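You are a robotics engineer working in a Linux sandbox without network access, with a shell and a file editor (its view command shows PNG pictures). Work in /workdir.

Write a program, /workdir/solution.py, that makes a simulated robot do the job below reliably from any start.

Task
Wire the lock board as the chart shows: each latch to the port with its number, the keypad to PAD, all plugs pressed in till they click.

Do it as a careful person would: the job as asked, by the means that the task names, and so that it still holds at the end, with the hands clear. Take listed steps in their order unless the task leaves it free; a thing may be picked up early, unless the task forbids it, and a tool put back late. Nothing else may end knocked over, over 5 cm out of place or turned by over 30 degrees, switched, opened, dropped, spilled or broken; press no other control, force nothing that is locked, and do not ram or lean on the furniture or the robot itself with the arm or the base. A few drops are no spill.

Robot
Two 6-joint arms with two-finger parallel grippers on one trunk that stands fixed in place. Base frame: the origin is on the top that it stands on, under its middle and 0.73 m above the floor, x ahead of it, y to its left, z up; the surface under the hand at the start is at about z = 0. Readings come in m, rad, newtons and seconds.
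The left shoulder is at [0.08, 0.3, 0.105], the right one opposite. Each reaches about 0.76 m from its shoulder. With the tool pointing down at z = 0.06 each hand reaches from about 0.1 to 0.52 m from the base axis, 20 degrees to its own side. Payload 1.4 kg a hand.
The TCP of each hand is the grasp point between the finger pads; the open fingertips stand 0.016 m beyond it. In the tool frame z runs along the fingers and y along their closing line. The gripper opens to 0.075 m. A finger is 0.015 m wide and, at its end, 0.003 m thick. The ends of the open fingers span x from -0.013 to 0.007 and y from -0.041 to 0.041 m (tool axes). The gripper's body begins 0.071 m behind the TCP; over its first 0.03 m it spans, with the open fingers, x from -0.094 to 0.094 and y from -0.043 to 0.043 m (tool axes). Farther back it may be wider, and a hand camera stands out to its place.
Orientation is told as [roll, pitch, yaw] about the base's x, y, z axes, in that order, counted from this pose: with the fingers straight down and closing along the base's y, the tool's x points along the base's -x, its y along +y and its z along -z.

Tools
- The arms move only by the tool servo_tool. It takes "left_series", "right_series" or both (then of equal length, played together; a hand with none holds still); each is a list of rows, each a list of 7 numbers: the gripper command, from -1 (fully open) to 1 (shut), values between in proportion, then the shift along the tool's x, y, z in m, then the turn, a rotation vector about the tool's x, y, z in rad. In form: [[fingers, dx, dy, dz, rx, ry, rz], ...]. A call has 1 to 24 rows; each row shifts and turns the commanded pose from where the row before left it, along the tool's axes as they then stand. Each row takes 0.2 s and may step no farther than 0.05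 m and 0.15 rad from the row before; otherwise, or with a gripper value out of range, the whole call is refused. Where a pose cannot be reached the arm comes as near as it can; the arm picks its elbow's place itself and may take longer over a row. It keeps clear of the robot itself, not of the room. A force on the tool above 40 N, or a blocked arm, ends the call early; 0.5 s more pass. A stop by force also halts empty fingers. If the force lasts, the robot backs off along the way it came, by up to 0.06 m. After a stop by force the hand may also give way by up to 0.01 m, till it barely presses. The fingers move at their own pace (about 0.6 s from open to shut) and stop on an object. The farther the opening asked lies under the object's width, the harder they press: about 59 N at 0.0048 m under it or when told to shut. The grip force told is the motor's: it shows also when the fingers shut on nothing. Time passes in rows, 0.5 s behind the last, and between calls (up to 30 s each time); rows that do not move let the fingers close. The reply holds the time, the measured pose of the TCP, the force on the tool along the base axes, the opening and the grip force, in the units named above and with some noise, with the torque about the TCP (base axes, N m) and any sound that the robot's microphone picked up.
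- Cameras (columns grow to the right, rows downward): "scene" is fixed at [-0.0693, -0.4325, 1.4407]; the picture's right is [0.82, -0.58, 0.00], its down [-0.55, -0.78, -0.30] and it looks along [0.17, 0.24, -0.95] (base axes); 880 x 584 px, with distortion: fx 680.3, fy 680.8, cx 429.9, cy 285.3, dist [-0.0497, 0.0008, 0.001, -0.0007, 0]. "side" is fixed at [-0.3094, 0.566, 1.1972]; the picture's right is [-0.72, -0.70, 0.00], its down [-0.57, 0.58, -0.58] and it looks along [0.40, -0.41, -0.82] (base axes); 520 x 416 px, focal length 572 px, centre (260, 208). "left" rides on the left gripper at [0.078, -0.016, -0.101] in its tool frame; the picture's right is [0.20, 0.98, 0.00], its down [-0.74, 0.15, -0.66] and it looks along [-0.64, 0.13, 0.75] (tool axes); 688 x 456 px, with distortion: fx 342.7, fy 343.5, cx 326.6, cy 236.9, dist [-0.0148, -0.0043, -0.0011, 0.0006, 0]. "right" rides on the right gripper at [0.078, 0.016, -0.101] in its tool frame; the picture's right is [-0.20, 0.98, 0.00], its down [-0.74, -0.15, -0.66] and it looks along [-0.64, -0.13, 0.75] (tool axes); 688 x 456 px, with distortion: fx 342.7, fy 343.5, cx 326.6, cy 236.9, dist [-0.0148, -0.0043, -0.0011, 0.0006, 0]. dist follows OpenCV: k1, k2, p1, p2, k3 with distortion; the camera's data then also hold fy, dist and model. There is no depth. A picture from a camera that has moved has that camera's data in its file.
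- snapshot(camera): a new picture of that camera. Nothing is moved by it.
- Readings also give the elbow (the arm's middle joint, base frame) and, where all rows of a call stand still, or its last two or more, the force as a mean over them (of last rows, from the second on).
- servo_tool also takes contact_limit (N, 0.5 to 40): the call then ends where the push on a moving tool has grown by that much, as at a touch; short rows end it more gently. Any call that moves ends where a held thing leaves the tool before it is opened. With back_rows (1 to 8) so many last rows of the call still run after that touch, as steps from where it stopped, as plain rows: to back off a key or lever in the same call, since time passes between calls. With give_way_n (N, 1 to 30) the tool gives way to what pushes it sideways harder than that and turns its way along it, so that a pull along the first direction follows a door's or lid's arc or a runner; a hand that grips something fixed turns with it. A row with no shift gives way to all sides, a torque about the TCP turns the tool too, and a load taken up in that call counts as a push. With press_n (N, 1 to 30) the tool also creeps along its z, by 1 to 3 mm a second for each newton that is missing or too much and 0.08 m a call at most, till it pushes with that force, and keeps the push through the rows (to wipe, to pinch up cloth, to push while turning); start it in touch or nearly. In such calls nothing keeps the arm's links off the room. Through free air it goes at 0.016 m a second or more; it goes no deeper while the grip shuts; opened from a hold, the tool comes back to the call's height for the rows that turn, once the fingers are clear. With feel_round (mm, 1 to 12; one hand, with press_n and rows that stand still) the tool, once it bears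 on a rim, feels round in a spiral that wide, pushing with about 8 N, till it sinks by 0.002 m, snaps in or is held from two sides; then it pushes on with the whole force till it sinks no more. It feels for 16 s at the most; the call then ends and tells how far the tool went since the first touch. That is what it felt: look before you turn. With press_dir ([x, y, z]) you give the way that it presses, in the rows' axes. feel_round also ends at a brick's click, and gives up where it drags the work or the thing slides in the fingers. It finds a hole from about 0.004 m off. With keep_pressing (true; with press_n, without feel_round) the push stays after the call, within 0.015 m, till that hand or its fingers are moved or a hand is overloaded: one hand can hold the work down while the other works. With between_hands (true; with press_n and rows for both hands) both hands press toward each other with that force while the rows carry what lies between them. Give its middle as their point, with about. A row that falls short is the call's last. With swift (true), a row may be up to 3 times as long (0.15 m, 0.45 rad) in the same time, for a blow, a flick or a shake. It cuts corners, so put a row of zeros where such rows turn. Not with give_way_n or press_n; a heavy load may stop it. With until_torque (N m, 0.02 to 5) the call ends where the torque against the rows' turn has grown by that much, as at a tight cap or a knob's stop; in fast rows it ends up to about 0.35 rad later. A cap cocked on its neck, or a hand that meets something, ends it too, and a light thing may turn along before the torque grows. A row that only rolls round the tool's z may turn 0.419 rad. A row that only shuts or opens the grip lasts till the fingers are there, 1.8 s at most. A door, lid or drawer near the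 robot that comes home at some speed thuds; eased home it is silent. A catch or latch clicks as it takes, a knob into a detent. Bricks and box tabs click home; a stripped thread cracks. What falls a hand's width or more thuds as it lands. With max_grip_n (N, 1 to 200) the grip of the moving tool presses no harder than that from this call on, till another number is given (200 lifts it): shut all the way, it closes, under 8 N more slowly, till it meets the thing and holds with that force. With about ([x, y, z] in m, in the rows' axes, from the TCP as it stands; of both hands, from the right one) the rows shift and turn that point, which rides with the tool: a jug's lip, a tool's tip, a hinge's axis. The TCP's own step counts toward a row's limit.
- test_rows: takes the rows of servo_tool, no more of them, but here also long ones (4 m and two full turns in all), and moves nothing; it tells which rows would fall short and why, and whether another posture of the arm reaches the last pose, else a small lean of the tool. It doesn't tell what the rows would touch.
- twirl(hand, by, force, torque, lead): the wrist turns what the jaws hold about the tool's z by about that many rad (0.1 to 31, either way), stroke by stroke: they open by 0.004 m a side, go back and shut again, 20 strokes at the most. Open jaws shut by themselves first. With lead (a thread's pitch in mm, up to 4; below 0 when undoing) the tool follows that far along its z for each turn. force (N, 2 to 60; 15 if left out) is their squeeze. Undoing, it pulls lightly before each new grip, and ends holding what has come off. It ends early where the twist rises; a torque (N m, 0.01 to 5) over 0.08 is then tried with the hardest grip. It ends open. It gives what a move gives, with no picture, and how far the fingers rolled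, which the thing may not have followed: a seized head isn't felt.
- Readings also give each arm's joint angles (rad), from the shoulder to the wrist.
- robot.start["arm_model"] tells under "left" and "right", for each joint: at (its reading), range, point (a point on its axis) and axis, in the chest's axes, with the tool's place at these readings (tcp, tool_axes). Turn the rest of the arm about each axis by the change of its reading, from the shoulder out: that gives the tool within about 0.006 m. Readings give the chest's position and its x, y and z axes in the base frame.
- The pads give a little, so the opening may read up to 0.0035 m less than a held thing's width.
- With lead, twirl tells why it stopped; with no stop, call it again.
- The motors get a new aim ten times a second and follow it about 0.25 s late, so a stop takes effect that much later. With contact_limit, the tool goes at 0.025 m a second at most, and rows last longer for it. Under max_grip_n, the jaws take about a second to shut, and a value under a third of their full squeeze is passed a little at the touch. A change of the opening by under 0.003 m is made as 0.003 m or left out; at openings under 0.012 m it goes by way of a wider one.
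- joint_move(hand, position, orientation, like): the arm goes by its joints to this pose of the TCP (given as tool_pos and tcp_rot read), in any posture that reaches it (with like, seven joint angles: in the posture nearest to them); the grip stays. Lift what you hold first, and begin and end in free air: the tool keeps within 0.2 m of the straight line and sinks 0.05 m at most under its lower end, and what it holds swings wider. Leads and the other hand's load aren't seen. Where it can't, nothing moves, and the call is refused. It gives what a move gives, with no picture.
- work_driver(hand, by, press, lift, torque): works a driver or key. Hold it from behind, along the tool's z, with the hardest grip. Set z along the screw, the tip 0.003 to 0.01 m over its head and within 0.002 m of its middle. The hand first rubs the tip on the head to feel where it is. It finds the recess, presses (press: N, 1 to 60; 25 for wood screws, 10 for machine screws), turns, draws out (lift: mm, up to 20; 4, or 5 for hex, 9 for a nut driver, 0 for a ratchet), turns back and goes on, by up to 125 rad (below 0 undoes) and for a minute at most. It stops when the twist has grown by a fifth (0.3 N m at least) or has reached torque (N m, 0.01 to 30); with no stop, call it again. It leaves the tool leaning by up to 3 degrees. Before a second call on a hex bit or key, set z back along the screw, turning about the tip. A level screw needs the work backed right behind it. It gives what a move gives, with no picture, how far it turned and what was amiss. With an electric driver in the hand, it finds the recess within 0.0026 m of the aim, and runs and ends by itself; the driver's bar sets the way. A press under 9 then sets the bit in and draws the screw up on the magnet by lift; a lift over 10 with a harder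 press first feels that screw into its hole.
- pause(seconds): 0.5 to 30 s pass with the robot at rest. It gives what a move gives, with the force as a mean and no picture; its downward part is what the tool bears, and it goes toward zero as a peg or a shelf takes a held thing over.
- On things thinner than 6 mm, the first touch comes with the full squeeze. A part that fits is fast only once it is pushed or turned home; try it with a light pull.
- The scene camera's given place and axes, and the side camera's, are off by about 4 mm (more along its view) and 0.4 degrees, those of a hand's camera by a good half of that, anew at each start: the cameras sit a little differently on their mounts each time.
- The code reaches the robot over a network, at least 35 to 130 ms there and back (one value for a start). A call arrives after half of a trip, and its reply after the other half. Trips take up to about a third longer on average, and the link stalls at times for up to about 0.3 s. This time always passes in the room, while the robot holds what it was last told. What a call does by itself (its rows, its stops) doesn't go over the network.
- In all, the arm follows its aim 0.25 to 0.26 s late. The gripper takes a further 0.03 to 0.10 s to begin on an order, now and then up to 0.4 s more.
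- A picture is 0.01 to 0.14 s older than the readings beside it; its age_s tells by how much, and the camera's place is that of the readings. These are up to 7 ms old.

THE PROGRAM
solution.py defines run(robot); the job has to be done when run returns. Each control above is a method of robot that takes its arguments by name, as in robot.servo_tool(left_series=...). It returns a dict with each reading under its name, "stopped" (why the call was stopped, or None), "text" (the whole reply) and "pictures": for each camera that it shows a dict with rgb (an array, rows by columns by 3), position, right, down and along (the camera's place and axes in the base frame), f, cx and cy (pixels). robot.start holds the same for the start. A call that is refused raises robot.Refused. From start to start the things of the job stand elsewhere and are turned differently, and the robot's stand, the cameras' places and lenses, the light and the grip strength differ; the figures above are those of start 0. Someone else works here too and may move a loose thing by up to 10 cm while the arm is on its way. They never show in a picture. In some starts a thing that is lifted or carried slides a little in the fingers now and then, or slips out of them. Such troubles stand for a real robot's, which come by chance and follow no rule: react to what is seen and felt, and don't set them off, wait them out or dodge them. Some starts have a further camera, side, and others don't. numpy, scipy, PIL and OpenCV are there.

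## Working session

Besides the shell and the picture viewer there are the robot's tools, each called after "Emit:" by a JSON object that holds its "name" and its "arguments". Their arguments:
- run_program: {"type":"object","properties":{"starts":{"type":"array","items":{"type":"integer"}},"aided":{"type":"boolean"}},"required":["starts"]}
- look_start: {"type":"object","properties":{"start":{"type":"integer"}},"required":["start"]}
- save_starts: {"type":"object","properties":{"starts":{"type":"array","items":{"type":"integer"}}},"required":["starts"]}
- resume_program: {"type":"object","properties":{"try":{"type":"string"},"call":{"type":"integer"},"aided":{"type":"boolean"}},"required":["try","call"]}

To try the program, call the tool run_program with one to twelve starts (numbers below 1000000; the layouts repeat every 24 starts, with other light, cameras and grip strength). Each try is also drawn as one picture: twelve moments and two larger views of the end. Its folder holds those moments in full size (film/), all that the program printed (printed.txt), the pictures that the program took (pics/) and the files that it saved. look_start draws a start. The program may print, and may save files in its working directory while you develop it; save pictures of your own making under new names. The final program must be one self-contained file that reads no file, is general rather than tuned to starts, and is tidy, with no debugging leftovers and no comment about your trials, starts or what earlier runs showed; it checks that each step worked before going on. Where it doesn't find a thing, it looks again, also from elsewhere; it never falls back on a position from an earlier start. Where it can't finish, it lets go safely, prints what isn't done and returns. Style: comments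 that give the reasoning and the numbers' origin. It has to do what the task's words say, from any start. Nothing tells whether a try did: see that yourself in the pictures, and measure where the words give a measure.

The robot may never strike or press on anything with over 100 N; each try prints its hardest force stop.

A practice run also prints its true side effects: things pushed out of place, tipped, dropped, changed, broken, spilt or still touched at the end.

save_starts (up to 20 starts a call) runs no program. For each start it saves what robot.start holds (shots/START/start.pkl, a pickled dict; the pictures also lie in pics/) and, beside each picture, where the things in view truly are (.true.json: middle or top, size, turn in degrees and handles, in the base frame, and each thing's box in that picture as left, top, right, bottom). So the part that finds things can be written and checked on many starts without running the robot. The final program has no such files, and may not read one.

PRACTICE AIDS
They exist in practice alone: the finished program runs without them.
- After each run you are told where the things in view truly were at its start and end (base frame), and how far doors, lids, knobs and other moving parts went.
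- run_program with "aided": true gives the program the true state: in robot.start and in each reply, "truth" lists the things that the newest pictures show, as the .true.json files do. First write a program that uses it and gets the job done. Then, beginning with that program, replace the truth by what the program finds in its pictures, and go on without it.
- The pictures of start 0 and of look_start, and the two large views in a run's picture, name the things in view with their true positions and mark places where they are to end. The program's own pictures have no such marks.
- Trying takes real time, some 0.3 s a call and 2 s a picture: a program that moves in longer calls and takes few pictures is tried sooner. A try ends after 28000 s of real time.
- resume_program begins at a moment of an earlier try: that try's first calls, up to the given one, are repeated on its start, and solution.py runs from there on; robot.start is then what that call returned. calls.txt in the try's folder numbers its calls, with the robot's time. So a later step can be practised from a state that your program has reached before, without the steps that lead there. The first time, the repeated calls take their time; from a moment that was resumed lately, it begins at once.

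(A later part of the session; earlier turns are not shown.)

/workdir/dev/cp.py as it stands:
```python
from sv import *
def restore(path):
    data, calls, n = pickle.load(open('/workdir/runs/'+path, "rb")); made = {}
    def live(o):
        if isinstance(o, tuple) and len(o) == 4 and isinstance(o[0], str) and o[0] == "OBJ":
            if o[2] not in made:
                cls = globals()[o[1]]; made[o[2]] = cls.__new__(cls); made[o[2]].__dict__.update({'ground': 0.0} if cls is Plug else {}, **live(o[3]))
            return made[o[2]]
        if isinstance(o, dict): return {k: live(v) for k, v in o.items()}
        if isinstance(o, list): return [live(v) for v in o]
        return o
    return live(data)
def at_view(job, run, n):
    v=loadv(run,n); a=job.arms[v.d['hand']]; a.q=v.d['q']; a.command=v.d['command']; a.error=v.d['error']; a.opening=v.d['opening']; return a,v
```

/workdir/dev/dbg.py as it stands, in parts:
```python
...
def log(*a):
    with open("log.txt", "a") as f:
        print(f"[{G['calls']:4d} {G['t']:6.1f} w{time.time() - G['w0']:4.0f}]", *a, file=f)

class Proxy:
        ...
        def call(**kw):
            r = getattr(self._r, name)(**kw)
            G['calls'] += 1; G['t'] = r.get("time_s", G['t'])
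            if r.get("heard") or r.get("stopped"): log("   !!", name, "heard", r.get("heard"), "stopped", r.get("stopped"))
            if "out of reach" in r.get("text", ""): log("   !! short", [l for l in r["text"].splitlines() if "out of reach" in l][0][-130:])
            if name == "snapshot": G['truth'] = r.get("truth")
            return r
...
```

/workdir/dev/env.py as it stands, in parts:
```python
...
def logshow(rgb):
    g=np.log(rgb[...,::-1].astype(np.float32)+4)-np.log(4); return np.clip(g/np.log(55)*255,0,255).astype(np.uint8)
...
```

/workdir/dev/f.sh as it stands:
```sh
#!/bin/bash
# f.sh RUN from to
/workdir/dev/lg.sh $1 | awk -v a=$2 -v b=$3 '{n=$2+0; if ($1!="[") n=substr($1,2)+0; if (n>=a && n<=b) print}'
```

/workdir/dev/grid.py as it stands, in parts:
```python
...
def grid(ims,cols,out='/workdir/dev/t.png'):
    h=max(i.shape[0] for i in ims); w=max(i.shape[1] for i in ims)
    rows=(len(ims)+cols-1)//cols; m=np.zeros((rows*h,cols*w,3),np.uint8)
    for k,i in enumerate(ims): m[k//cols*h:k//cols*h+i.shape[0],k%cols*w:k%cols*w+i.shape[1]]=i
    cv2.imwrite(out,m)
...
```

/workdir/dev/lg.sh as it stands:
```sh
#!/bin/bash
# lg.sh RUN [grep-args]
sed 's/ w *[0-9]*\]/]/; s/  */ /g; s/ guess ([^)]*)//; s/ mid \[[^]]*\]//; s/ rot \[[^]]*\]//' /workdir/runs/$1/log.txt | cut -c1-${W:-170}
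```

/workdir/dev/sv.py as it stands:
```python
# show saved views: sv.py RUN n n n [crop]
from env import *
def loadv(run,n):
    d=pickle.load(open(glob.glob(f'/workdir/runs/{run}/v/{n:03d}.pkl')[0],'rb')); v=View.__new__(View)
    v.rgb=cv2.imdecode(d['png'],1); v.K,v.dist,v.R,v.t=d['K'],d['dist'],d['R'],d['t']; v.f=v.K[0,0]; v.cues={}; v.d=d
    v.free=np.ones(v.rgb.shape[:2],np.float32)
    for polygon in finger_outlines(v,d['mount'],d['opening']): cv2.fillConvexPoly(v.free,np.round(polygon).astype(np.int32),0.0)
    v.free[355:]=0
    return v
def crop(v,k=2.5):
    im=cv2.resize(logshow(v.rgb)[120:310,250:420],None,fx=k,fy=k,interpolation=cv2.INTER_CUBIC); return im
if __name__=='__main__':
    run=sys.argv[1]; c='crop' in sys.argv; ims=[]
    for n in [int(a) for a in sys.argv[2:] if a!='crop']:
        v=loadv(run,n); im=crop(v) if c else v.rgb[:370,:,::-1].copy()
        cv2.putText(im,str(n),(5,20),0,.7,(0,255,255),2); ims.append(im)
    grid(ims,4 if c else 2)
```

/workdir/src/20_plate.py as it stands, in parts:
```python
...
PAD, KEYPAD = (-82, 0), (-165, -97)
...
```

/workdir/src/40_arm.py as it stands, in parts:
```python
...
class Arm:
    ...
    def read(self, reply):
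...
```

```bash
cd /workdir/runs; grep -h "bad grip" 03[5-9]*/log.txt 04*/log.txt | awk '{printf "%.1f ", $NF*1000}' | tr ' ' '\n' | sort -n | tr '\n' ' '; echo; grep -oh "span [0-9.]*" 039*/log.txt 04*/log.txt | sort | uniq -c | awk '{printf "%s:%s ", $3,$1}'; echo; grep -B3 -A0 "bad grip" 043*/log.txt | grep -v "^--" | sed 's/ marks.*//; s/043_start//; s/.log.txt//' | cut -c1-150 | grep -v " v[0-9]* " | head -70
```

```text
0.0 0.0 0.2 0.3 0.4 0.7 0.7 0.7 0.8 2.4 2.5 5.2 6.9 8.8 10.2 15.6 15.7 15.8 15.8 15.9 15.9 16.0 16.2 16.3 16.3 16.3 17.1 17.2 18.4 18.8 18.8 18.8 18.9 19.1 19.1 19.6 19.6 19.9 20.1 20.1 22.5 28.0 
13.4:2 13.5:12 13.6:8 13.7:68 13.8:310 13.9:477 14.0:487 14.1:56 14.2:40 14.3:17 14.4:4 14.5:3 14.6:22 14.7:143 14.8:608 14.9:1263 15.0:855 15.1:397 15.2:16 15.4:1 
70-[ 463  769.9 w1335]     track r[-122.9 -225.6   12.4] hd-98 tl70 y0.6 q0.82 TRUE[-115.3 -224.4   10. ] hd51 tl73
70-[ 464  771.4 w1337]       settled off [-0.5 -0.3 -0.4]
70:[ 466  774.5 w1343]     bad grip 0.0182 0.01908305084745763
70-[ 553  984.0 w1672]     track r[ -98. -150.   31.] hd0 tl0 y0.0 q1.00 TRUE[-114.9 -147.    30.8] hd90 tl1
70-[ 554  985.6 w1674]       settled off [ 0.2 -0.5 -1.9]
70:[ 558  995.2 w1693]     bad grip 0.0153 0.01623220338983051
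70-[ 580 1056.8 w1765]       settled off [-0.5  0.  -1.4]
70-[ 585 1066.8 w1785]    !! servo_tool heard pop stopped None
70-[ 585 1066.8 w1785]       bear [ 0.  0. 10.] aim [ -98. -150.   21.] got [ -83.8 -157.3   40.5] F [ 0.6 -1.1 -1.8] rot [-2.1 -3.6  0. ]
70:[ 586 1067.6 w1787]     bad grip 0.0151 0.01603220338983051
70-[ 720 1319.4 w2207]     track r[ -98. -150.   31.] hd0 tl0 y0.0 q1.00 TRUE[ -90.6 -148.6   27.9] hd-30 tl1
70-[ 722 1321.8 w2210]       settled off [-1.3 -0.5 -1.7]
70:[ 726 1330.9 w2227]     bad grip 0.0148 0.01573050847457627
72-[ 517  776.7 w1360]     track r[-118.5   25.8   10.2] hd-93 tl87 y0.0 q0.92 TRUE[-134.5   27.6    9.4] hd-92 tl90
72-[ 519  778.8 w1362]       settled off [2.1 1.9 9.6]
72-[ 520  779.8 w1364]       bear [-0.6 -0.6 -2.9] aim [-119.2   29.7   10. ] got [-117.4   31.5   19.5] F [1.2 3.9 8.9] rot [ 0.2 -1.   0.3]
72:[ 522  786.8 w1370]     bad grip 0.0 0.0007576271186440679
73-[ 352  541.9 w1006]       settled off [0.7 0.1 0.6]
73-[ 357  552.3 w1032]    !! servo_tool heard pop stopped None
73-[ 357  552.3 w1032]       bear [ 0.  0. 10.] aim [ -98. -150.   21.] got [ -89.  -155.    40.6] F [-1.2  2.9 -3.3] rot [-1.3 -2.8  0.2]
73:[ 358  553.1 w1034]     bad grip 0.0147 0.015608474576271186
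73-[ 748 1216.0 w2067]     plugs (0.3s) 
73-[ 748 1216.0 w2067]     track r[-129.9 -103.1   35.5] hd-59 tl69 y0.9 q0.51 TRUE[-133.6 -120.8   25. ] hd-63 tl72
73-[ 749 1217.9 w2071]       settled off [-0.2 -0.   0.3]
73:[ 751 1221.0 w2078]     bad grip 0.0062 0.006867796610169491
77-[ 853 1356.5 w2373]     track r[-85.4 -85.7   9.5] hd-120 tl106 y0.8 q0.68 TRUE[-68.8 -87.3  10.5] hd-135 tl72
77-[ 855 1359.2 w2378]       settled off [ 8.4 -1.1 11.3]
77-[ 856 1360.2 w2380]       bear [-2.5  0.3 -3.4] aim [-82.9 -81.9  11.5] got [-76.  -81.4  23.2] F [ 3.7 -1.7 14.9] rot [-0.9 -2.6 -0.4]
77:[ 858 1362.8 w2387]     bad grip 0.005 0.005211864406779661
78-[ 643  993.0 w1773]     plugs (0.2s) r[-194.8  215.7   11.6] hd-170 tl78 y0.1 q0.78
78-[ 643  993.0 w1773]     track r[-194.8  215.7   11.6] hd-170 tl78 y0.1 q0.78 TRUE[-205.9  214.    11.2] hd-171 tl80
78-[ 644  994.5 w1774]       settled off [-0.4 -0.8 -0.1]
78:[ 646  999.5 w1777]     bad grip 0.0179 0.018820338983050848
78-[ 657 1017.8 w1797]     plugs (0.2s) r[-194.9  215.5   12.8] hd-170 tl78 y1.0 q0.76
78-[ 657 1017.8 w1797]     track r[-194.9  215.5   12.8] hd-170 tl78 y1.0 q0.76 TRUE[-205.9  214.    11.2] hd-171 tl80
78-[ 658 1019.3 w1798]       settled off [-0.8  0.3 -0.6]
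78:[ 660 1022.6 w1800]     bad grip 0.0174 0.018352542372881354
78-[ 699 1109.0 w1938]       settled off [-0.9 -1.5  1.7]
78-[ 704 1119.3 w1955]    !! servo_tool heard pop stopped None
78-[ 704 1119.3 w1955]       bear [ 0.  0. 10.] aim [-18. 150.  21.] got [ -6.4 148.1  41.9] F [-1.3 -6.9  3.7] rot [-0.2 -3.9 -0.2]
78:[ 705 1120.1 w1957]     bad grip 0.0149 0.015864406779661017
78-[ 880 1428.2 w2398]     plugs (0.3s) r[-18.9 287.8   7.5] hd-84 tl90 y0.0 q0.92; r[ 31.3 300.5   7.6] hd-83 tl90 y0.0 q0.90; r[-12.7 345.   12.1] h
78-[ 880 1428.2 w2398]     track r[-12.7 345.   12.1] hd4 tl78 y0.5 q0.69 TRUE[-23.9 341.1  11.1] hd-155 tl80
78-[ 882 1430.7 w2401]       settled off [1.9 0.6 5.3]
78:[ 884 1434.0 w2405]     bad grip 0.002 0.002516949152542373
88-[ 626  883.8 w1581]     track r[-108.9  234.8   11. ] hd130 tl79 y0.6 q0.90 TRUE[-96.1 237.4  10.3] hd-40 tl80
88-[ 627  885.2 w1583]       settled off [ 0.2  0.5 -0.4]
88:[ 629  888.1 w1588]     bad grip 0.0192 0.020096610169491522
92-[  51   77.4 w 127]     plugs (0.1s) b[ -42.4 -241.2   10.2] hd-96 tl65 y0.0 q0.74
92-[  51   77.4 w 127]     track b[ -42.3 -242.    10.8] hd-96 tl76 y0.0 q0.75 
92-[  52   79.0 w 129]       settled off [ 0.7 -0.1 -0.8]
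92:[  54   85.8 w 145]     bad grip 0.015 0.015903389830508475
```

```bash
cd /workdir; tail -75 /tmp/o72.txt
```

```text
[ 477 687.0] trace [-120.5 224.7 13.4] 0.63;
[ 477 687.0] END r[-120.5 224.7 13.4] hd152 tl110 y0.4 q0.82
[ 477 687.0] LAYING [-160. 50. 2.]
[ 489 723.5] !! servo_tool heard pop stopped None
[ 505 751.0] = red port 3 latch 3
[ 509 757.1] trace [-120.5 26.6 9.3] 0.45;
[ 509 757.1] END r[-120.5 26.6 9.3] hd-93 tl90 y0.0 q0.94
[ 522 786.8] RECOVER the fingers hold no plug by its body
[ 525 790.4] = red port 3 latch 3
[ 530 801.6] trace [-112.5 24.1 8.9] 0.45;
[ 530 801.6] END r[-112.5 24.1 8.9] hd-79 tl91 y0.0 q0.92
[ 530 801.6] LAYING [-60. 270. 2.]
[ 540 834.6] !! servo_tool heard pop stopped None
[ 552 858.6] !! servo_tool heard snap stopped stopped in row 6 (left hand): the force on the tool passed its limit at 40 N (the re
[ 557 863.6] = red port 3 latch 3
[ 557 863.6] LAYING [-160. 50. 2.]
[ 567 892.9] !! servo_tool heard pop stopped None
[ 583 920.8] = red port 3 latch 3
[ 587 926.7] trace [-140.8 17.8 13.4] 0.65;
[ 587 926.7] END r[-140.8 17.8 13.4] hd146 tl90 y0.0 q0.94
[ 643 1000.5] = red latch 5 port 5
[ 683 1057.6] = red port 5 latch 5
[ 687 1063.2] trace [ 60.2 230.6 11.3] 0.31;
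[ 687 1063.2] END r[ 60.2 230.6 11.3] hd101 tl72 y0.1 q0.88
[ 698 1080.9] !! servo_tool heard pop stopped None
[ 763 1166.5] RECOVER the plug does not click into port 5
[ 769 1175.5] = inspect
[ 783 1193.0] RAISED {}
[ 783 1193.0] = red latch 5 port 5
[ 801 1234.0] RECOVER the plug is no longer where it was
[ 804 1237.9] = red latch 5 port 5
[ 807 1245.5] RECOVER the plug is no longer where it was
[ 810 1249.4] = red latch 5 port 5
[ 832 1295.6] RECOVER the plug is no longer where it was
[ 835 1299.3] = red port 5 latch 5
[ 839 1309.7] RECOVER the plug is no longer where it was
[ 842 1315.0] = red port 5 latch 5
[ 854 1341.3] RECOVER the plug is no longer where it was
[ 857 1345.4] = red port 5 latch 5
[ 868 1372.7] RECOVER the plug is no longer where it was
[ 871 1377.0] = red latch 5 port 5
[ 885 1402.7] RECOVER the plug is no longer where it was
[ 888 1406.1] = red latch 5 port 5
[ 892 1414.2] RECOVER the plug is no longer where it was
[ 895 1418.7] = red latch 5 port 5
[ 898 1428.5] RECOVER the plug is no longer where it was
[ 901 1431.7] = red latch 5 port 5
[ 919 1472.4] RECOVER the plug is no longer where it was
[ 922 1476.8] = red port 5 latch 5
[ 934 1500.1] RECOVER the plug is no longer where it was
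[ 937 1509.2] = red port 5 latch 5
[1005 1608.2] = red latch 5 port 5
[1010 1618.9] trace
[1012 1623.5] trace
[1014 1630.3] trace [ 28.3 118.2 14.7] 3.00;
[1016 1636.8] trace
[1019 1645.0] trace [ 136. -179.2 17.3] 156.09; [ 149. -224.2 15.3] 196.41; [ 155.2 -254.2 14.9] 228.92;
[1019 1645.0] END None
[1019 1645.0] LAYING [-140. 90. 2.]
[1031 1675.5] !! servo_tool heard pop stopped None
[1037 1684.2] !! servo_tool heard pop, pop stopped None
[1056 1715.1] = inspect
[1074 1738.8] RAISED {}
[1074 1738.8] = red latch 5 port 5
[1080 1756.0] trace [-46.8 108.3 9.6] 0.57; [ 136. -179.2 17.3] 31.24; [ 149. -224.2 15.3] 47.01;
[1082 1761.2] trace [-46.7 109. 8.9] 4.45;
[1084 1768.6] trace [-79.4 48.3 26.1] 0.61; [-46. 107.7 10. ] 1.07;
[1087 1778.7] trace [-80.3 50.5 26.5] 0.74; [-46.6 109.3 9.6] 1.46; [-83.9 25.4 29.3] 1.73;
[1089 1787.6] trace [-83.1 24.6 29.4] 0.83; [-46.4 109. 8.9] 0.84; [-79.6 49.9 26.6] 0.88;
[1089 1787.6] END None
[1089 1787.6] LAYING [-140. 90. 2.]
[1101 1819.7] !! servo_tool heard pop stopped None
[1105 1823.1] !! servo_tool heard None stopped stopped in row 4 (left hand): the force on the tool passed its limit at 40 N (the r
[1106 1823.8] RECOVER (last) the left arm was stopped: stopped in row 4 (left hand): the force on the tool passed its limit at 40 
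[1106 1823.8] END seated ['keypad', 'PAD', 'latch 2', 'port 2', 'latch 4', 'port 4', 'latch 6', 'port 6', 'latch 1', 'port 1']
```

```bash
cd /workdir/dev; cat > leads.py <<'E'
# one line per lead with trouble: sequence of events
import re,glob,sys,collections
tot=collections.Counter()
for f in sorted(sum([glob.glob(f'/workdir/runs/{a}*/log.txt') for a in sys.argv[1:]],[])):
    ev=collections.defaultdict(list); call={}
    for b in re.split(r'(?m)^(?=.*=== CONNECT)',open(f).read())[1:]:
        m=re.match(r'\[ *(\d+) .*=== CONNECT (red|blue) (latch \d|port \d|PAD|keypad) ',b)
        if not m: continue
        k=m[3][-1] if m[2]=='red' else 'b'; call.setdefault(k,m[1])
        e=re.search(r'  END [rb]\[ *(\S+) +(\S+) ',b); s=''
        if 'END None' in b: s='None'
        elif e: s=f'({float(e[1]):.0f},{float(e[2]):.0f})'
        if 'LAYOUT' in b:
            c=re.search(r'best of 1: (\S+)',b); s+='LO'+(f'[{c[1]}]' if e and c else '')
        elif 'LAYING [' in b: s+='L'
        l=re.search(r'LAYING \[ *(\S+) +(\S+) ',b)
        if l: s+=f'>{float(l[1]):.0f},{float(l[2]):.0f}'
        if b.count('pop')>('LAYOUT' in b): s+='POP'
        r=re.search(r'RECOVER.*Setback: (.*)',b)
        if r:
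            t=r[1]; s+='!'+next((n for n,w in (('grip','hold no'),('gone','no longer'),('click','click'),('asheld','as it is held'),('aslies','as it lies'),('left','left the tool'),('force','force on'),('reach','reach'),('sits','sits badly'),('holds','holds the')) if w in t),t)
            tot[s.split('!')[1]]+=1
        ev[k].append(s or '.')
    for k,v in ev.items():
        tot['leads']+=1; tot['first L' if v[0].startswith('L') else 'first drag']+=1
        if len(v)>2:
            tot['trouble L' if v[0].startswith('L') else 'trouble drag']+=1
            print(f[14:25].replace('_start','/'),k,call[k],' '.join(v)[:210])
print(tot)
E
python3 leads.py 039 041 043
```

```text
039/49 b 3 !force . (-127,-223)
039/49 2 139 !asheld . (25,-226)
039/49 4 358 L>-80,-270 (-77,-290)!asheld (-78,-230)!left (-73,-229)LO[16.1]>-80,-270 LO>-80,-270 (-6,-230)POP (28,-88)!aslies (27,-89)LO[17.1]>-140,-50!force !grip !grip !gone . (5,-249)
039/49 3 1041 !left . (-121,286)LO[14.6]>-40,270!grip (-121,289)
039/50 2 98 . (54,-256)LO[13.6]>0,-310 (36,-311)
039/50 4 234 . (-197,-216)!grip (-198,-211)
039/50 1 409 . (40,230)LO[17.0]>-80,270 (-27,275)
039/51 b 3 !reach !the right arm was stopped: stopped in row 7 (right hand): the arm was blocked (forearm on something outside); the commanded pose is now the measured one !force !the right arm was stopped: stopped in row
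039/51 6 676 . (28,-227)!gone (15,-230)POP (-82,-95)
039/51 5 1003 . (58,284)!click (41,265)
039/52 b 3 !the right arm was stopped: stopped in row 18 (right hand): the arm was blocked (forearm on something outside); the commanded pose is now the measured one !holds !the right arm was stopped: stopped in row 3 (ri
039/52 4 348 . (43,-225)!reach (11,-245)
039/52 6 441 . (-37,-321)LO[13.6]>-180,-250 (-153,-282)
039/52 5 752 . (72,279)!click (37,240)LO[14.0]>-160,290 (-122,334)
039/54 b 3 . (-123,-228)LO[inf]>-160,50 (-120,59)!aslies (-119,61)!click LO>-160,50!grip (-149,55)!asheld (-149,90)!grip (-128,103)!force LO>-200,10!grip (-128,104)
039/54 2 297 . (-14,-235)LO[13.2]>-40,-310 (-11,-329)
039/54 3 717 . (-187,214) (-165,138)!grip (-158,140)!grip LO>-160,50 (-167,-14)
039/54 5 801 POP!holds . (20,287)LO[14.1]>-160,290 (-149,314)!holds (-117,272)!holds LO>-160,290 (-141,239)
039/55 b 3 . (-63,-204)LO[21.5]>-160,50 (-67,18)!left (-19,97)!left LO>-160,50 (-149,-41)
039/55 5 674 . (32,303)LO[13.8]>-160,290 (-162,347)
039/56 b 3 . (-42,-224)!grip (-40,-224)LO[13.5]>-160,50 (-124,41)
039/59 6 268 . (-135,-234)!asheld (-102,-241)
039/60 b 3 . (-4,-226)LO[inf]>-160,50 (-133,110)!click (-127,88)
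039/60 2 224 . (-6,-244)LO[15.2]>-40,-310 (2,-283)
039/64 6 259 . (-121,-237)!asheld (-10,-248)
039/64 3 604 . (-52,230)!asheld (-39,215)
039/64 5 786 . (-118,232)!grip (-117,232)LO[16.7]>-100,270 (-65,262)
039/66 b 3 . (-187,-304)!click NoneLO>-260,-30 (-218,-41)
039/68 b 3 !sits . (1,-212)
039/68 4 189 !asheld !left . (-100,-242)
039/68 6 416 . (8,-101)!asheld (-2,-105)!holds (8,43)!gone LO>-60,-290 (-24,-306)
041/27 b 3 . (-115,-228)LO[21.3]>-160,50 (-212,-72)
041/27 6 303 . (37,-228)!aslies (37,-231)!gone (38,-232)LO[15.2]>-180,-250 LO>-180,-250 (-141,-280)
041/27 5 630 . (57,284)!left (9,15)!gone (-55,100)
041/28 2 119 . (4,-122)LO[13.6]>-20,-270 (-1,-275)
041/28 4 230 !grip . (21,-193)LO[inf]>-140,-290 (-117,-308)
041/33 4 190 . (-197,-216)!grip (-196,-215)!asheld (-179,-212)
041/33 3 484 . (47,262)!aslies (47,263)!aslies (47,262)LO[13.3]>-60,270 LO>-60,270 (-54,262)
041/37 b 3 . (-190,-210)LO[13.8]>-160,50 (-123,25)
041/37 2 129 . (-6,-235) (13,15)
041/37 4 212 . (-196,-253)!reach (-176,-245)
041/37 6 315 . (61,-248)POP (-129,-22)!grip (-127,-18)
041/39 2 93 . (110,-281)LO[13.2]>-40,-270 (-27,-283)
041/39 6 280 !aslies . (-103,-242)
041/41 4 211 !gone . (-146,-259)
041/41 3 489 . (-195,216) (-126,58)!force (-126,57)!force LO>-60,270 (13,230)
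041/43 4 200 . (-16,-228)!gone (-20,-231)LO[15.4]>-80,-270!click . (16,-252)
041/44 4 184 . (-61,-232)!aslies (102,-255)
041/44 6 336 !gone !aslies . (2,-222)
041/44 5 625 . (-136,231)!asheld (-138,237)!grip (-130,224)
041/45 2 99 . (31,-241)LO[13.8]>40,-270 (96,-285)
041/45 4 204 . (-62,-277)!click (-10,-231)LO[17.4]>-60,-270 (-27,-295)
041/45 5 667 . (32,287)LO[13.8]>-160,290 (-164,317)
041/46 4 166 !force . (-100,-236)!grip (-97,-241)
041/46 5 524 . (14,282)LO[13.5]>-160,290!force . (-136,208)!force (-145,210)!force LO>-160,270 (-93,233)!left (-92,270)!click (-96,275)!gone LO>-160,290 (-109,279)
041/47 2 100 !reach . (6,-247)
041/47 3 476 . (-198,222)!grip (-197,217)!grip (-196,217)!grip LO>-80,270 (-31,326)
041/48 b 3 . (-133,-322)LO[14.0]>-260,30 (-188,56)
041/48 6 316 . (-7,-233)!grip (6,-275)
041/48 5 595 . (71,234)LO[13.0]>-100,270 (-27,240)
043/70 2 87 . (40,-213)LO[16.7]>0,-270 (25,-300)
043/70 6 324 !gone . NoneLO>-180,-250 NoneLO>-160,-250 (-123,-225)!grip LO>-260,-230 NoneLO>-260,-230 NoneLO>-240,-270!grip NoneLO>-240,-270!grip . LO>-240,-270 NoneLO>-260,-230 NoneLO>-260,-230!grip NoneLO>-260,-230 LO>-26
043/72 3 439 . (-120,225)LO[13.2]>-160,50 (-120,27)!grip (-112,24)LO[inf]>-60,270 LO>-160,50 (-141,18)
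043/72 5 643 . (60,231)POP!click !gone !gone !gone !gone !gone !gone !gone !gone !gone !gone !gone . NoneLO>-140,90POP NoneLO>-140,90!force
043/73 b 3 . (-125,-225)LO[16.4]>-160,50 (-95,93)
043/73 6 286 . (-57,-168)LO[inf]>-180,-250!grip L>-180,-250 (-163,-247)
043/73 3 553 !gone . (29,237)
043/73 5 647 !gone !reach !reach !grip !gone !gone !aslies !gone !gone !gone !gone !reach !gone !gone
043/74 2 96 L>0,-310 (-19,-314)LO[14.0]>0,-310 (45,-345)
043/74 4 240 . (36,-249) (29,-73)
043/74 6 344 !asheld . (-68,-241)
043/77 6 300 . (-18,-275) (-60,-84)!gone (-45,-83)LO[13.4]>-160,-10 LO>-160,-10 NoneLO>-180,90 (-83,-85)!grip (-94,-93)!holds LO>-180,90 (-118,74)!sits (-133,69)
043/77 5 565 . (101,258)LO[13.2]>-240,230 (-209,263)POP
043/78 b 3 . (-138,-205)LO[21.4]>-160,50 (-122,41)!click (-120,34)
043/78 2 206 . (-20,-234)LO[13.8]>-40,-310 (-11,-327)
043/78 3 598 . (-194,216)!grip (-194,215)!grip (-194,216)LO[14.5]>-140,270 LO>-140,270!grip . (-2,169)!gone NoneLO>-60,270 (1,304)!gone LO>-60,270 (-18,339)!reach (-11,343)!grip (2,355)!left LO>-140,270
043/79 2 95 !asheld . (-38,-223)
043/79 4 231 . (-1,-253)LO[22.7]>-80,-270 (-28,-254)
043/79 1 457 . (46,231)!asheld (37,230)
043/80 b 3 . (-76,-223)!aslies (-76,-223)
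043/83 b 3 !reach . (-178,-297)!click (-186,-255)!asheld (-181,-255)
043/88 5 576 . (-113,233)!grip (-111,233)LO[15.7]>-100,270 (-45,249)
043/90 b 3 . (-179,-329)LO[16.0]>-260,-30 (-242,12)
043/90 5 541 . (-103,279)!click (-80,247)
043/92 b 3 . (-42,-241)!grip (-36,-249)LO[16.4]>-260,-30 (-241,8)!click LO>-260,-30 (-245,-4)
Counter({'leads': 248, 'first drag': 234, 'trouble drag': 83, 'grip': 34, 'gone': 34, 'click': 17, 'asheld': 15, 'first L': 14, 'force': 12, 'reach': 12, 'aslies': 10, 'left': 8, 'holds': 7, 'trouble L': 2, 'sits': 2, 'the right arm was stopped: stopped in row 7 (right hand): the arm was blocked (forearm on something outside); the commanded pose is now the measured one': 1, 'the right arm was stopped: stopped in row 2 (right hand): the arm was blocked (forearm on something outside); the commanded pose is now the measured one': 1, 'the right arm was stopped: stopped in row 20 (right hand): the arm was blocked; the commanded pose is now the measured one': 1, 'the right arm was stopped: stopped in row 18 (right hand): the arm was blocked (forearm on something outside); the commanded pose is now the measured one': 1, 'the right arm was stopped: stopped in row 3 (right hand): the arm was blocked (forearm on something outside); the commanded pose is now the measured one': 1, 'the right arm was stopped: stopped in row 22 (right hand): the arm was blocked (forearm on something outside); the commanded pose is now the measured one': 1})
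```

```bash
cd /workdir/dev; cat > gripfail.py <<'E'
from cp import *
import re
ims=[]
for f in sorted(sum([glob.glob(f'/workdir/runs/{a}*/log.txt') for a in sys.argv[2:]],[])):
    run=f.split('/')[-2]; L=open(f).read().splitlines()
    for i,l in enumerate(L):
        if 'bad grip' in l and 'settled' in L[i-1]+L[i-2] and 'pop' not in L[i-2]+L[i-1]:
            span=float(l.split()[-1])*1000
            if not eval(sys.argv[1]): continue
            n=int([m[1] for k in L[:i] if (m:=re.search(r' v(\d+) ',k))][-1]); tr=[k for k in L[:i] if 'track' in k][-1]
            v=loadv(run,n); im=cv2.resize(logshow(v.rgb)[90:260,250:420],None,fx=2,fy=2,interpolation=cv2.INTER_CUBIC)
            cv2.putText(im,f'{run[:3]}/{run[9:]} v{n} {span:.1f}',(5,20),0,.6,(0,255,255),2); ims.append(im)
            print(run,n,f'{span:.1f}',re.sub(' +',' ',tr[tr.index('track'):]),re.sub(' +',' ',[k for k in L[:i] if 'settled' in k][-1][22:]))
grid(ims,4)
E
python3 gripfail.py "span>16.5" 039 041 043
```

```text
039_start49 183 22.5 track r[-24.2 -67.4 25.5] hd-101 tl88 y0.0 q0.71   settled off [ 0.3 -0.3 -0.5]
039_start50 86 19.1 track r[-197.2 -216. 10.3] hd168 tl78 y0.0 q0.79   settled off [-1.1 2. -1.3]
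039_start54 243 19.9 track r[-160.8 136.2 12.9] hd-99 tl90 y0.9 q0.94   settled off [-0.5 -0.6 0.1]
039_start54 247 19.6 track r[-154.1 138.4 13.5] hd-113 tl94 y0.9 q0.93   settled off [-1.3 0.1 1.1]
039_start64 242 20.1 track r[-117.9 232.3 9.4] hd135 tl77 y1.0 q0.76   settled off [ 3. -1.3 -0.4]
041_start33 69 18.9 track r[-195.7 -214.9 11.3] hd166 tl84 y1.0 q0.82 TRUE[-199.2 -217.5 11.5] hd-194 tl79  settled off [-1.4 -0.3 -0.1]
041_start47 153 18.8 track r[-199.3 221. 11.2] hd-172 tl78 y0.0 q0.85 TRUE[-190.7 220. 9.8] hd-173 tl78  settled off [ 0.4 -0.1 -0.2]
041_start47 157 18.8 track r[-198.8 217. 11.5] hd-171 tl71 y0.1 q0.87 TRUE[-190.7 215.9 10.7] hd-171 tl77  settled off [ 1.1 -0.3 -1.6]
041_start47 161 19.6 track r[-196.7 217.5 10.7] hd-171 tl76 y0.0 q0.81 TRUE[-190.8 215.9 10.6] hd-171 tl77  settled off [ 0.9 -0.8 -1.3]
043_start70 142 19.1 track r[-122.9 -225.6 12.4] hd-98 tl70 y0.6 q0.82 TRUE[-115.3 -224.4 10. ] hd51 tl73  settled off [-0.5 -0.3 -0.4]
043_start78 188 18.8 track r[-194.8 215.7 11.6] hd-170 tl78 y0.1 q0.78 TRUE[-205.9 214. 11.2] hd-171 tl80  settled off [-0.4 -0.8 -0.1]
043_start78 192 18.4 track r[-194.9 215.5 12.8] hd-170 tl78 y1.0 q0.76 TRUE[-205.9 214. 11.2] hd-171 tl80  settled off [-0.8 0.3 -0.6]
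043_start88 174 20.1 track r[-108.9 234.8 11. ] hd130 tl79 y0.6 q0.90 TRUE[-96.1 237.4 10.3] hd-40 tl80  settled off [ 0.2 0.5 -0.4]
```

View /workdir/dev/t.png

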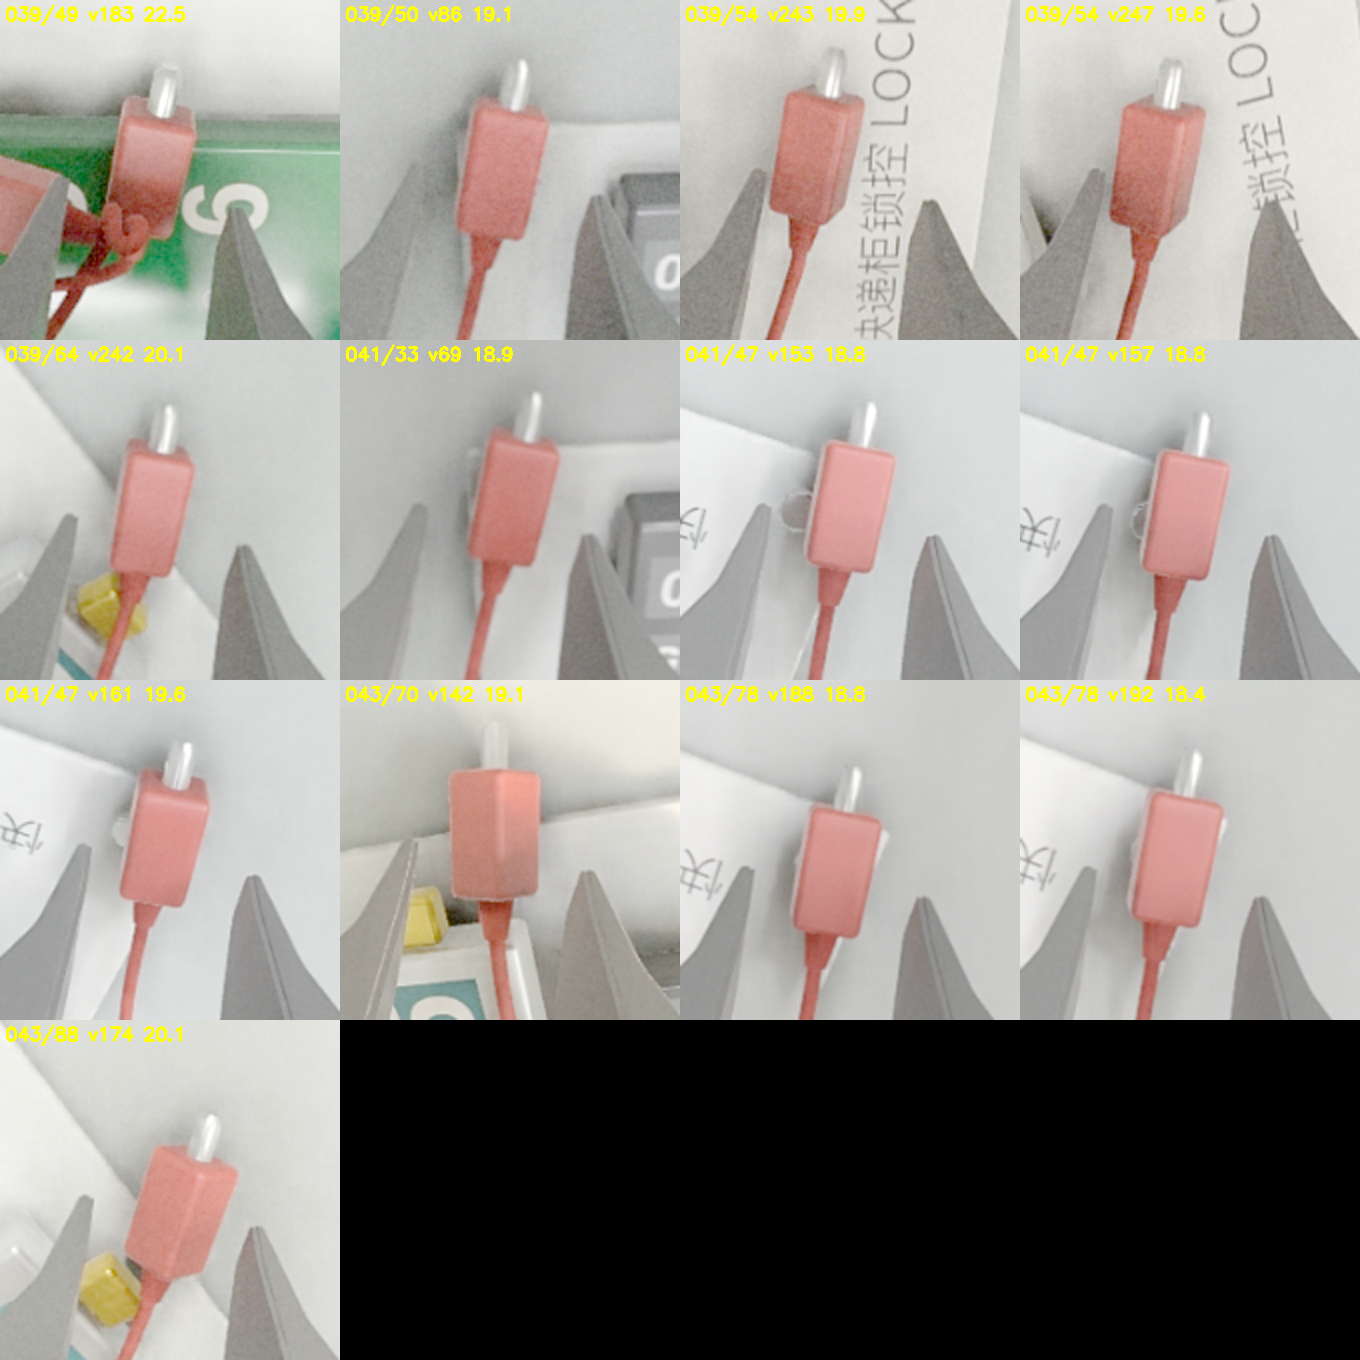

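```bash
cd /workdir; F() { W=200 dev/f.sh $1 $2 $3 | grep -v "hang\|plugs (\|  land\| v[0-9]* \|held (\|GAUGED\|settled\|grasp \|track\|rise" | sed 's/ rot .*//; s/ last .*//' | cut -c1-170; echo; }; F 043_start77 340 420 | head -40;  F 043_start74 275 345 | head -30; F 043_start72 683 770 | head -30
```

```text
[ 340 517.9] trace [ -17.6 -274.4 8.4] 0.27;
[ 342 520.8] trace [ -17.7 -275. 8.1] 0.35;
[ 344 524.6] trace [ -18.2 -275.1 7.4] 0.44;
[ 344 524.6] END r[ -18.2 -275.1 7.4] hd-5 tl90 y0.0 q0.90
[ 344 524.6] best of 1: 11.5 r[ -18.2 -275.1 7.4] hd-5 tl90 y0.0 q0.90 left [ -21.7 -276.2 15.7] f23 t4 r2
[ 355 544.2] cp source [ -18.2 -275.1 7.4]
[ 355 544.2] TURN (x4.9 y0.1 z8.2 a81) -> 25 at [ -35.5 -202. 18. ] way [0. 1. 0.] tilts [-29.3 -20. ]
[ 361 553.0] bear [0. 4. 0.] aim [ -35.5 -195.4 16.2] got [ -29.8 -199.5 15.8] F [-0.1 -3.7 -0.7]
[ 365 557.1] bear [0. 5.2 0. ] aim [ -35.5 -195.7 14.9] got [ -33.4 -191.7 11.1] F [-0.4 -3.6 -1.8]
[ 369 561.7] bear [0. 4. 0.] aim [ -35.5 -196.6 13.7] got [ -33.6 -195.2 11.5] F [-1.6 -0.7 -0.2]
[ 375 567.4] bear [0. 3.6 0. ] aim [ -35.5 -194.6 12.3] got [ -35.1 -191.4 11.3] F [-4.1 0.8 -1.3]
[ 378 570.4] INSERT port 6 (x-4.5 y-0.0 z14.0 a23) facing 120
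[ 381 575.6] land [-49.2 -31.7 17.4] F [-2.7 -0.3 6.9]
[ 383 578.9] land [-42.3 -27.7 16.1] F [-0.2 1.1 6.8]
[ 385 581.1] !! servo_tool heard snap stopped None
[ 385 581.1] bear [ -0. -0. -18.] aim [-42. -28. 9.] got [-44.3 -27.6 6.1] F [-0.8 0.6 22.1]
[ 389 585.9] === CONNECT red latch 1 port 1
[ 399 596.3] best of 6: 8.2 r[-91.3 323.7 8.1] hd-54 tl90 y0.0 q0.92 left [-94.2 327.7 15.5] f-54 t15 r-0
[ 409 619.0] cp source [-91.3 323.7 8.1]
[ 409 619.0] TURN (x2.7 y0.0 z9.3 a75) -> 25 at [ -0.5 202. 18. ] way [ 0. -1. 0.] tilts [-22.7 -20. ]
[ 413 625.6] bear [ 0. -4. 0.] aim [ -0.5 196.7 14.1] got [ 1.1 198.4 8.6] F [ 0.9 3.9 -1.7]
[ 417 629.7] bear [ 0. -4.5 0. ] aim [ -0.5 193.3 15.1] got [ 0.4 191.4 10.5] F [ 3.2 4.3 -1.3]

[ 276 454.1] === CONNECT red port 4 latch 4
[ 280 457.5] trace [ 36.5 -249. 9.7] 0.31;
[ 280 457.5] END r[ 36.5 -249. 9.7] hd-117 tl80 y0.1 q0.95
[ 280 457.5] best of 1: 8.3 r[ 36.5 -249. 9.7] hd-117 tl80 y0.1 q0.95 left [ 37.6 -245.5 18. ] f-118 t5 r-5
[ 290 474.2] cp source [ 36.5 -249. 9.7]
[ 290 474.2] TURN (x5.6 y0.1 z6.3 a77) -> 25 at [ 44.5 -202. 18. ] way [0. 1. 0.] tilts [-25.3 -20. ]
[ 297 486.0] bear [0. 4. 0.] aim [ 44.5 -192.6 18.4] got [ 46.5 -192.5 12.7] F [-1.3 -3.8 -2.2]
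[ 302 490.4] bear [0. 3.9 0. ] aim [ 44.5 -197.3 13.8] got [ 45.3 -196.3 10.8] F [ 0. -3.5 -1. ]
[ 306 494.2] bear [0. 3.6 0. ] aim [ 44.5 -193.7 12.8] got [ 45.4 -198.3 9. ] F [ 0.3 -3.2 -1.5]
[ 312 499.7] bear [0. 5. 0.] aim [ 44.5 -196.1 11.7] got [ 45.8 -195.8 9.1] F [-0.2 -4.3 0.2]
[ 315 502.3] INSERT port 4 (x-3.5 y0.0 z14.6 a30) facing 120
[ 318 507.2] land [ 35.1 -32.7 16.7] F [2.5 1.1 9.3]
[ 320 510.5] land [ 42.9 -29.6 16.6] F [2.1 0.2 6.6]
[ 322 512.5] bear [ -0. -0. -18.] aim [ 42. -28. 9.] got [ 42.3 -28.1 8.3] F [-0.9 1. 21.4]
[ 323 514.3] bear [ -0. -0. -26.] aim [ 42. -28. 9.] got [ 39. -27.8 5.2] F [ 0.2 2.2 26. ]
[ 327 520.0] land [ 49.8 -24.2 16.7] F [-1.6 1.5 6.7]
[ 329 523.1] land [ 42.6 -30. 15.9] F [3.6 0.9 7.4]
[ 331 525.1] bear [ -0. -0. -18.] aim [ 42. -28. 9.] got [ 41.7 -27.4 8.7] F [-1.7 0.9 20.5]
[ 332 526.9] bear [ -0. -0. -26.] aim [ 42. -28. 9.] got [ 38.7 -27.5 4.8] F [-1.4 2. 24.9]
[ 336 532.3] land [ 34.9 -32.5 16.2] F [-3.1 1.3 6.6]
[ 338 535.5] land [ 43.3 -29.3 16.6] F [ 0.8 -0.3 4.8]
[ 340 537.5] !! servo_tool heard snap stopped None
[ 340 537.5] bear [ -0. -0. -18.] aim [ 42. -28. 9.] got [ 42.1 -27. 8.2] F [-1.9 0.6 22. ]
[ 344 541.9] === CONNECT red latch 6 port 6
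[ 344 541.9] best of 1: 8.4 r[ -76.3 -324.6 7.7] hd92 tl89 y0.0 q0.70 right [ -76. -331.6 15.5] f92 t44 r-0

[ 683 1057.6] === CONNECT red port 5 latch 5
[ 687 1063.2] trace [ 60.2 230.6 11.3] 0.31;
[ 687 1063.2] END r[ 60.2 230.6 11.3] hd101 tl72 y0.1 q0.88
[ 687 1063.2] best of 1: 9.8 r[ 60.2 230.6 11.3] hd101 tl72 y0.1 q0.88 left [ 61.2 228.3 20. ] f100 t-3 r-4
[ 697 1076.7] cp source [ 60.2 230.6 11.3]
[ 697 1076.7] TURN (x2.1 y0.1 z8.1 a62) -> 25 at [ 88. 180. 18.] way [-1. 0. 0.] tilts [-20. -20.]
[ 698 1080.9] !! servo_tool heard pop stopped None
[ 702 1084.6] bear [-4. 0. 0.] aim [ 80.8 180. 15.3] got [ 81. 179.5 9.2] F [ 7.7 -1.7 -1.2]
[ 706 1088.6] bear [-4.1 0. 0. ] aim [ 83.4 180. 12.8] got [ 84.9 179.2 6.7] F [ 8.8 -1.8 -0.4]
[ 710 1092.5] bear [-4.5 0. 0. ] aim [ 77.6 180. 12.9] got [ 79.2 179.5 8.5] F [3.4 0.3 0. ]
[ 713 1094.6] INSERT port 5 (x-4.0 y0.0 z10.7 a31) facing 180
[ 719 1103.4] land [ 2. -33.4 18.2] F [-1.9 4.3 4.7]
[ 721 1106.8] land [ 0.2 -28.1 17. ] F [-2.8 5.3 3.5]
[ 723 1108.8] bear [ -0. -0. -18.] aim [ 0. -28. 9.] got [ -0.3 -26.4 7.4] F [-2.4 -0.1 19.8]
[ 724 1110.6] bear [ -0. -0. -26.] aim [ 0. -28. 9.] got [ -4.5 -23.7 -0.7] F [-3.4 2.8 24.4]
[ 731 1120.2] land [ 0.7 -17.4 17.6] F [ 0.7 -1. 7.2]
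[ 733 1123.6] land [ 0.4 -28.8 16.7] F [-1. 1.8 4.2]
[ 735 1125.7] bear [ -0. -0. -18.] aim [ 0. -28. 9.] got [ -0. -27.1 7.8] F [ 0.3 -0.2 18.5]
[ 736 1127.5] bear [ -0. -0. -26.] aim [ 0. -28. 9.] got [ -3.5 -23.6 -0.5] F [-3.2 3.5 23.8]
[ 743 1137.1] land [ 0.1 -33.9 17.4] F [-2.7 3.9 5. ]
[ 745 1140.5] land [ 1.4 -28.4 18.2] F [ 2.1 -3.6 6.6]
[ 747 1143.6] land [ -0.1 -28.5 17.6] F [ 0. -1.3 6.4]
[ 749 1146.6] land [ 2. -27.9 17.7] F [-0.6 -1.2 6.5]
[ 751 1149.7] land [ -2.8 -27.8 18.2] F [ 1.8 -3.8 8.1]
[ 753 1152.7] land [ -0.3 -30.6 17.7] F [-2.5 3.8 6.1]
[ 755 1155.7] land [ 0.3 -25.1 17.5] F [ 0.1 -2.9 8.9]
[ 757 1158.8] land [ 4.9 -29.1 17.9] F [0.3 0.6 5.7]
[ 759 1161.8] land [ 4.3 -27.7 18.1] F [-0.2 2.7 5.1]
[ 761 1164.8] land [ -4.6 -27.7 18. ] F [ 0.8 -4. 9.3]
[ 763 1166.5] RECOVER <run_path>.Setback: the plug does not click into port 5
```

```bash
cd /workdir/dev; W=120 ./f.sh 043_start72 643 715 | grep " v[0-9]* \|TURN\|INSERT\|best of\|pop" | sed 's/ marks.*//' | cut -c1-130;
```

```text
[ 643 1000.5] best of 2: 10.6 r[ 51. 321.1 8.6] hd-119 tl89 y0.0 q0.92 left [ 52.8 324.3 16.8] f-119 t4 r0
[ 646 1011.2] v183 left [ 56.8 326.2 71.1] f-119 t5 r-0
[ 648 1012.8] v184 left [ 54.2 330.3 30.7] f-117 t5 r2
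[ 653 1018.4] v185 left [ 54.7 331.7 58.8] f-118 t5 r3
[ 653 1018.4] TURN (x4.1 y0.2 z8.9 a84) -> 25 at [-84. 132. 18.] way [0. 1. 0.] tilts [-31.7 -20. ]
[ 656 1025.0] v186 left [-83.1 113.6 51.8] f90 t-31 r0
[ 662 1030.5] v187 left [-83.9 125.2 50.6] f91 t-29 r-0
[ 667 1035.5] v188 left [-84.2 127.9 58.2] f90 t-25 r-1
[ 671 1039.5] v189 left [-85. 134.4 57.9] f90 t-21 r-1
[ 672 1040.7] INSERT latch 5 (x-2.7 y0.3 z15.0 a42) facing 195
[ 674 1044.6] v190 left [-107.2 137.7 78.6] f-165 t-42 r-0
[ 676 1047.8] v191 left [-106.4 137.4 49.1] f-165 t-41 r0
[ 678 1051.1] v192 left [-110.2 146.8 46.6] f-165 t-42 r-1
[ 685 1060.0] v193 left [-87.5 238.2 153.1] f150 t-15 r-0
[ 687 1063.2] v194 left [-70.1 260.4 156. ] f120 t-15 r-0
[ 687 1063.2] best of 1: 9.8 r[ 60.2 230.6 11.3] hd101 tl72 y0.1 q0.88 left [ 61.2 228.3 20. ] f100 t-3 r-4
[ 689 1068.5] v195 left [ 66.6 233.1 75.6] f100 t-3 r-4
[ 691 1070.2] v196 left [ 59.6 225.7 34.5] f94 t1 r2
[ 697 1076.7] v197 left [ 57.2 229.5 72.1] f96 t1 r4
[ 697 1076.7] TURN (x2.1 y0.1 z8.1 a62) -> 25 at [ 88. 180. 18.] way [-1. 0. 0.] tilts [-20. -20.]
[ 698 1080.9] !! servo_tool heard pop stopped None
[ 699 1080.9] v198 left [111.4 179.9 60.9] f180 t-21 r-0
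[ 704 1085.8] v199 left [ 94.4 183.7 48.6] f180 t-19 r1
[ 708 1089.7] v200 left [ 91.6 182.1 52.7] f180 t-19 r0
[ 712 1093.6] v201 left [ 81.5 183.8 54.6] f179 t-19 r1
[ 713 1094.6] INSERT port 5 (x-4.0 y0.0 z10.7 a31) facing 180
[ 715 1097.0] v202 left [ -7.4 -29.7 79.1] f-180 t-31 r1
```

```bash
cd /workdir/dev; python3 sv.py 043_start72 193 194 197 198 202 203
```

```text
(no output)
```

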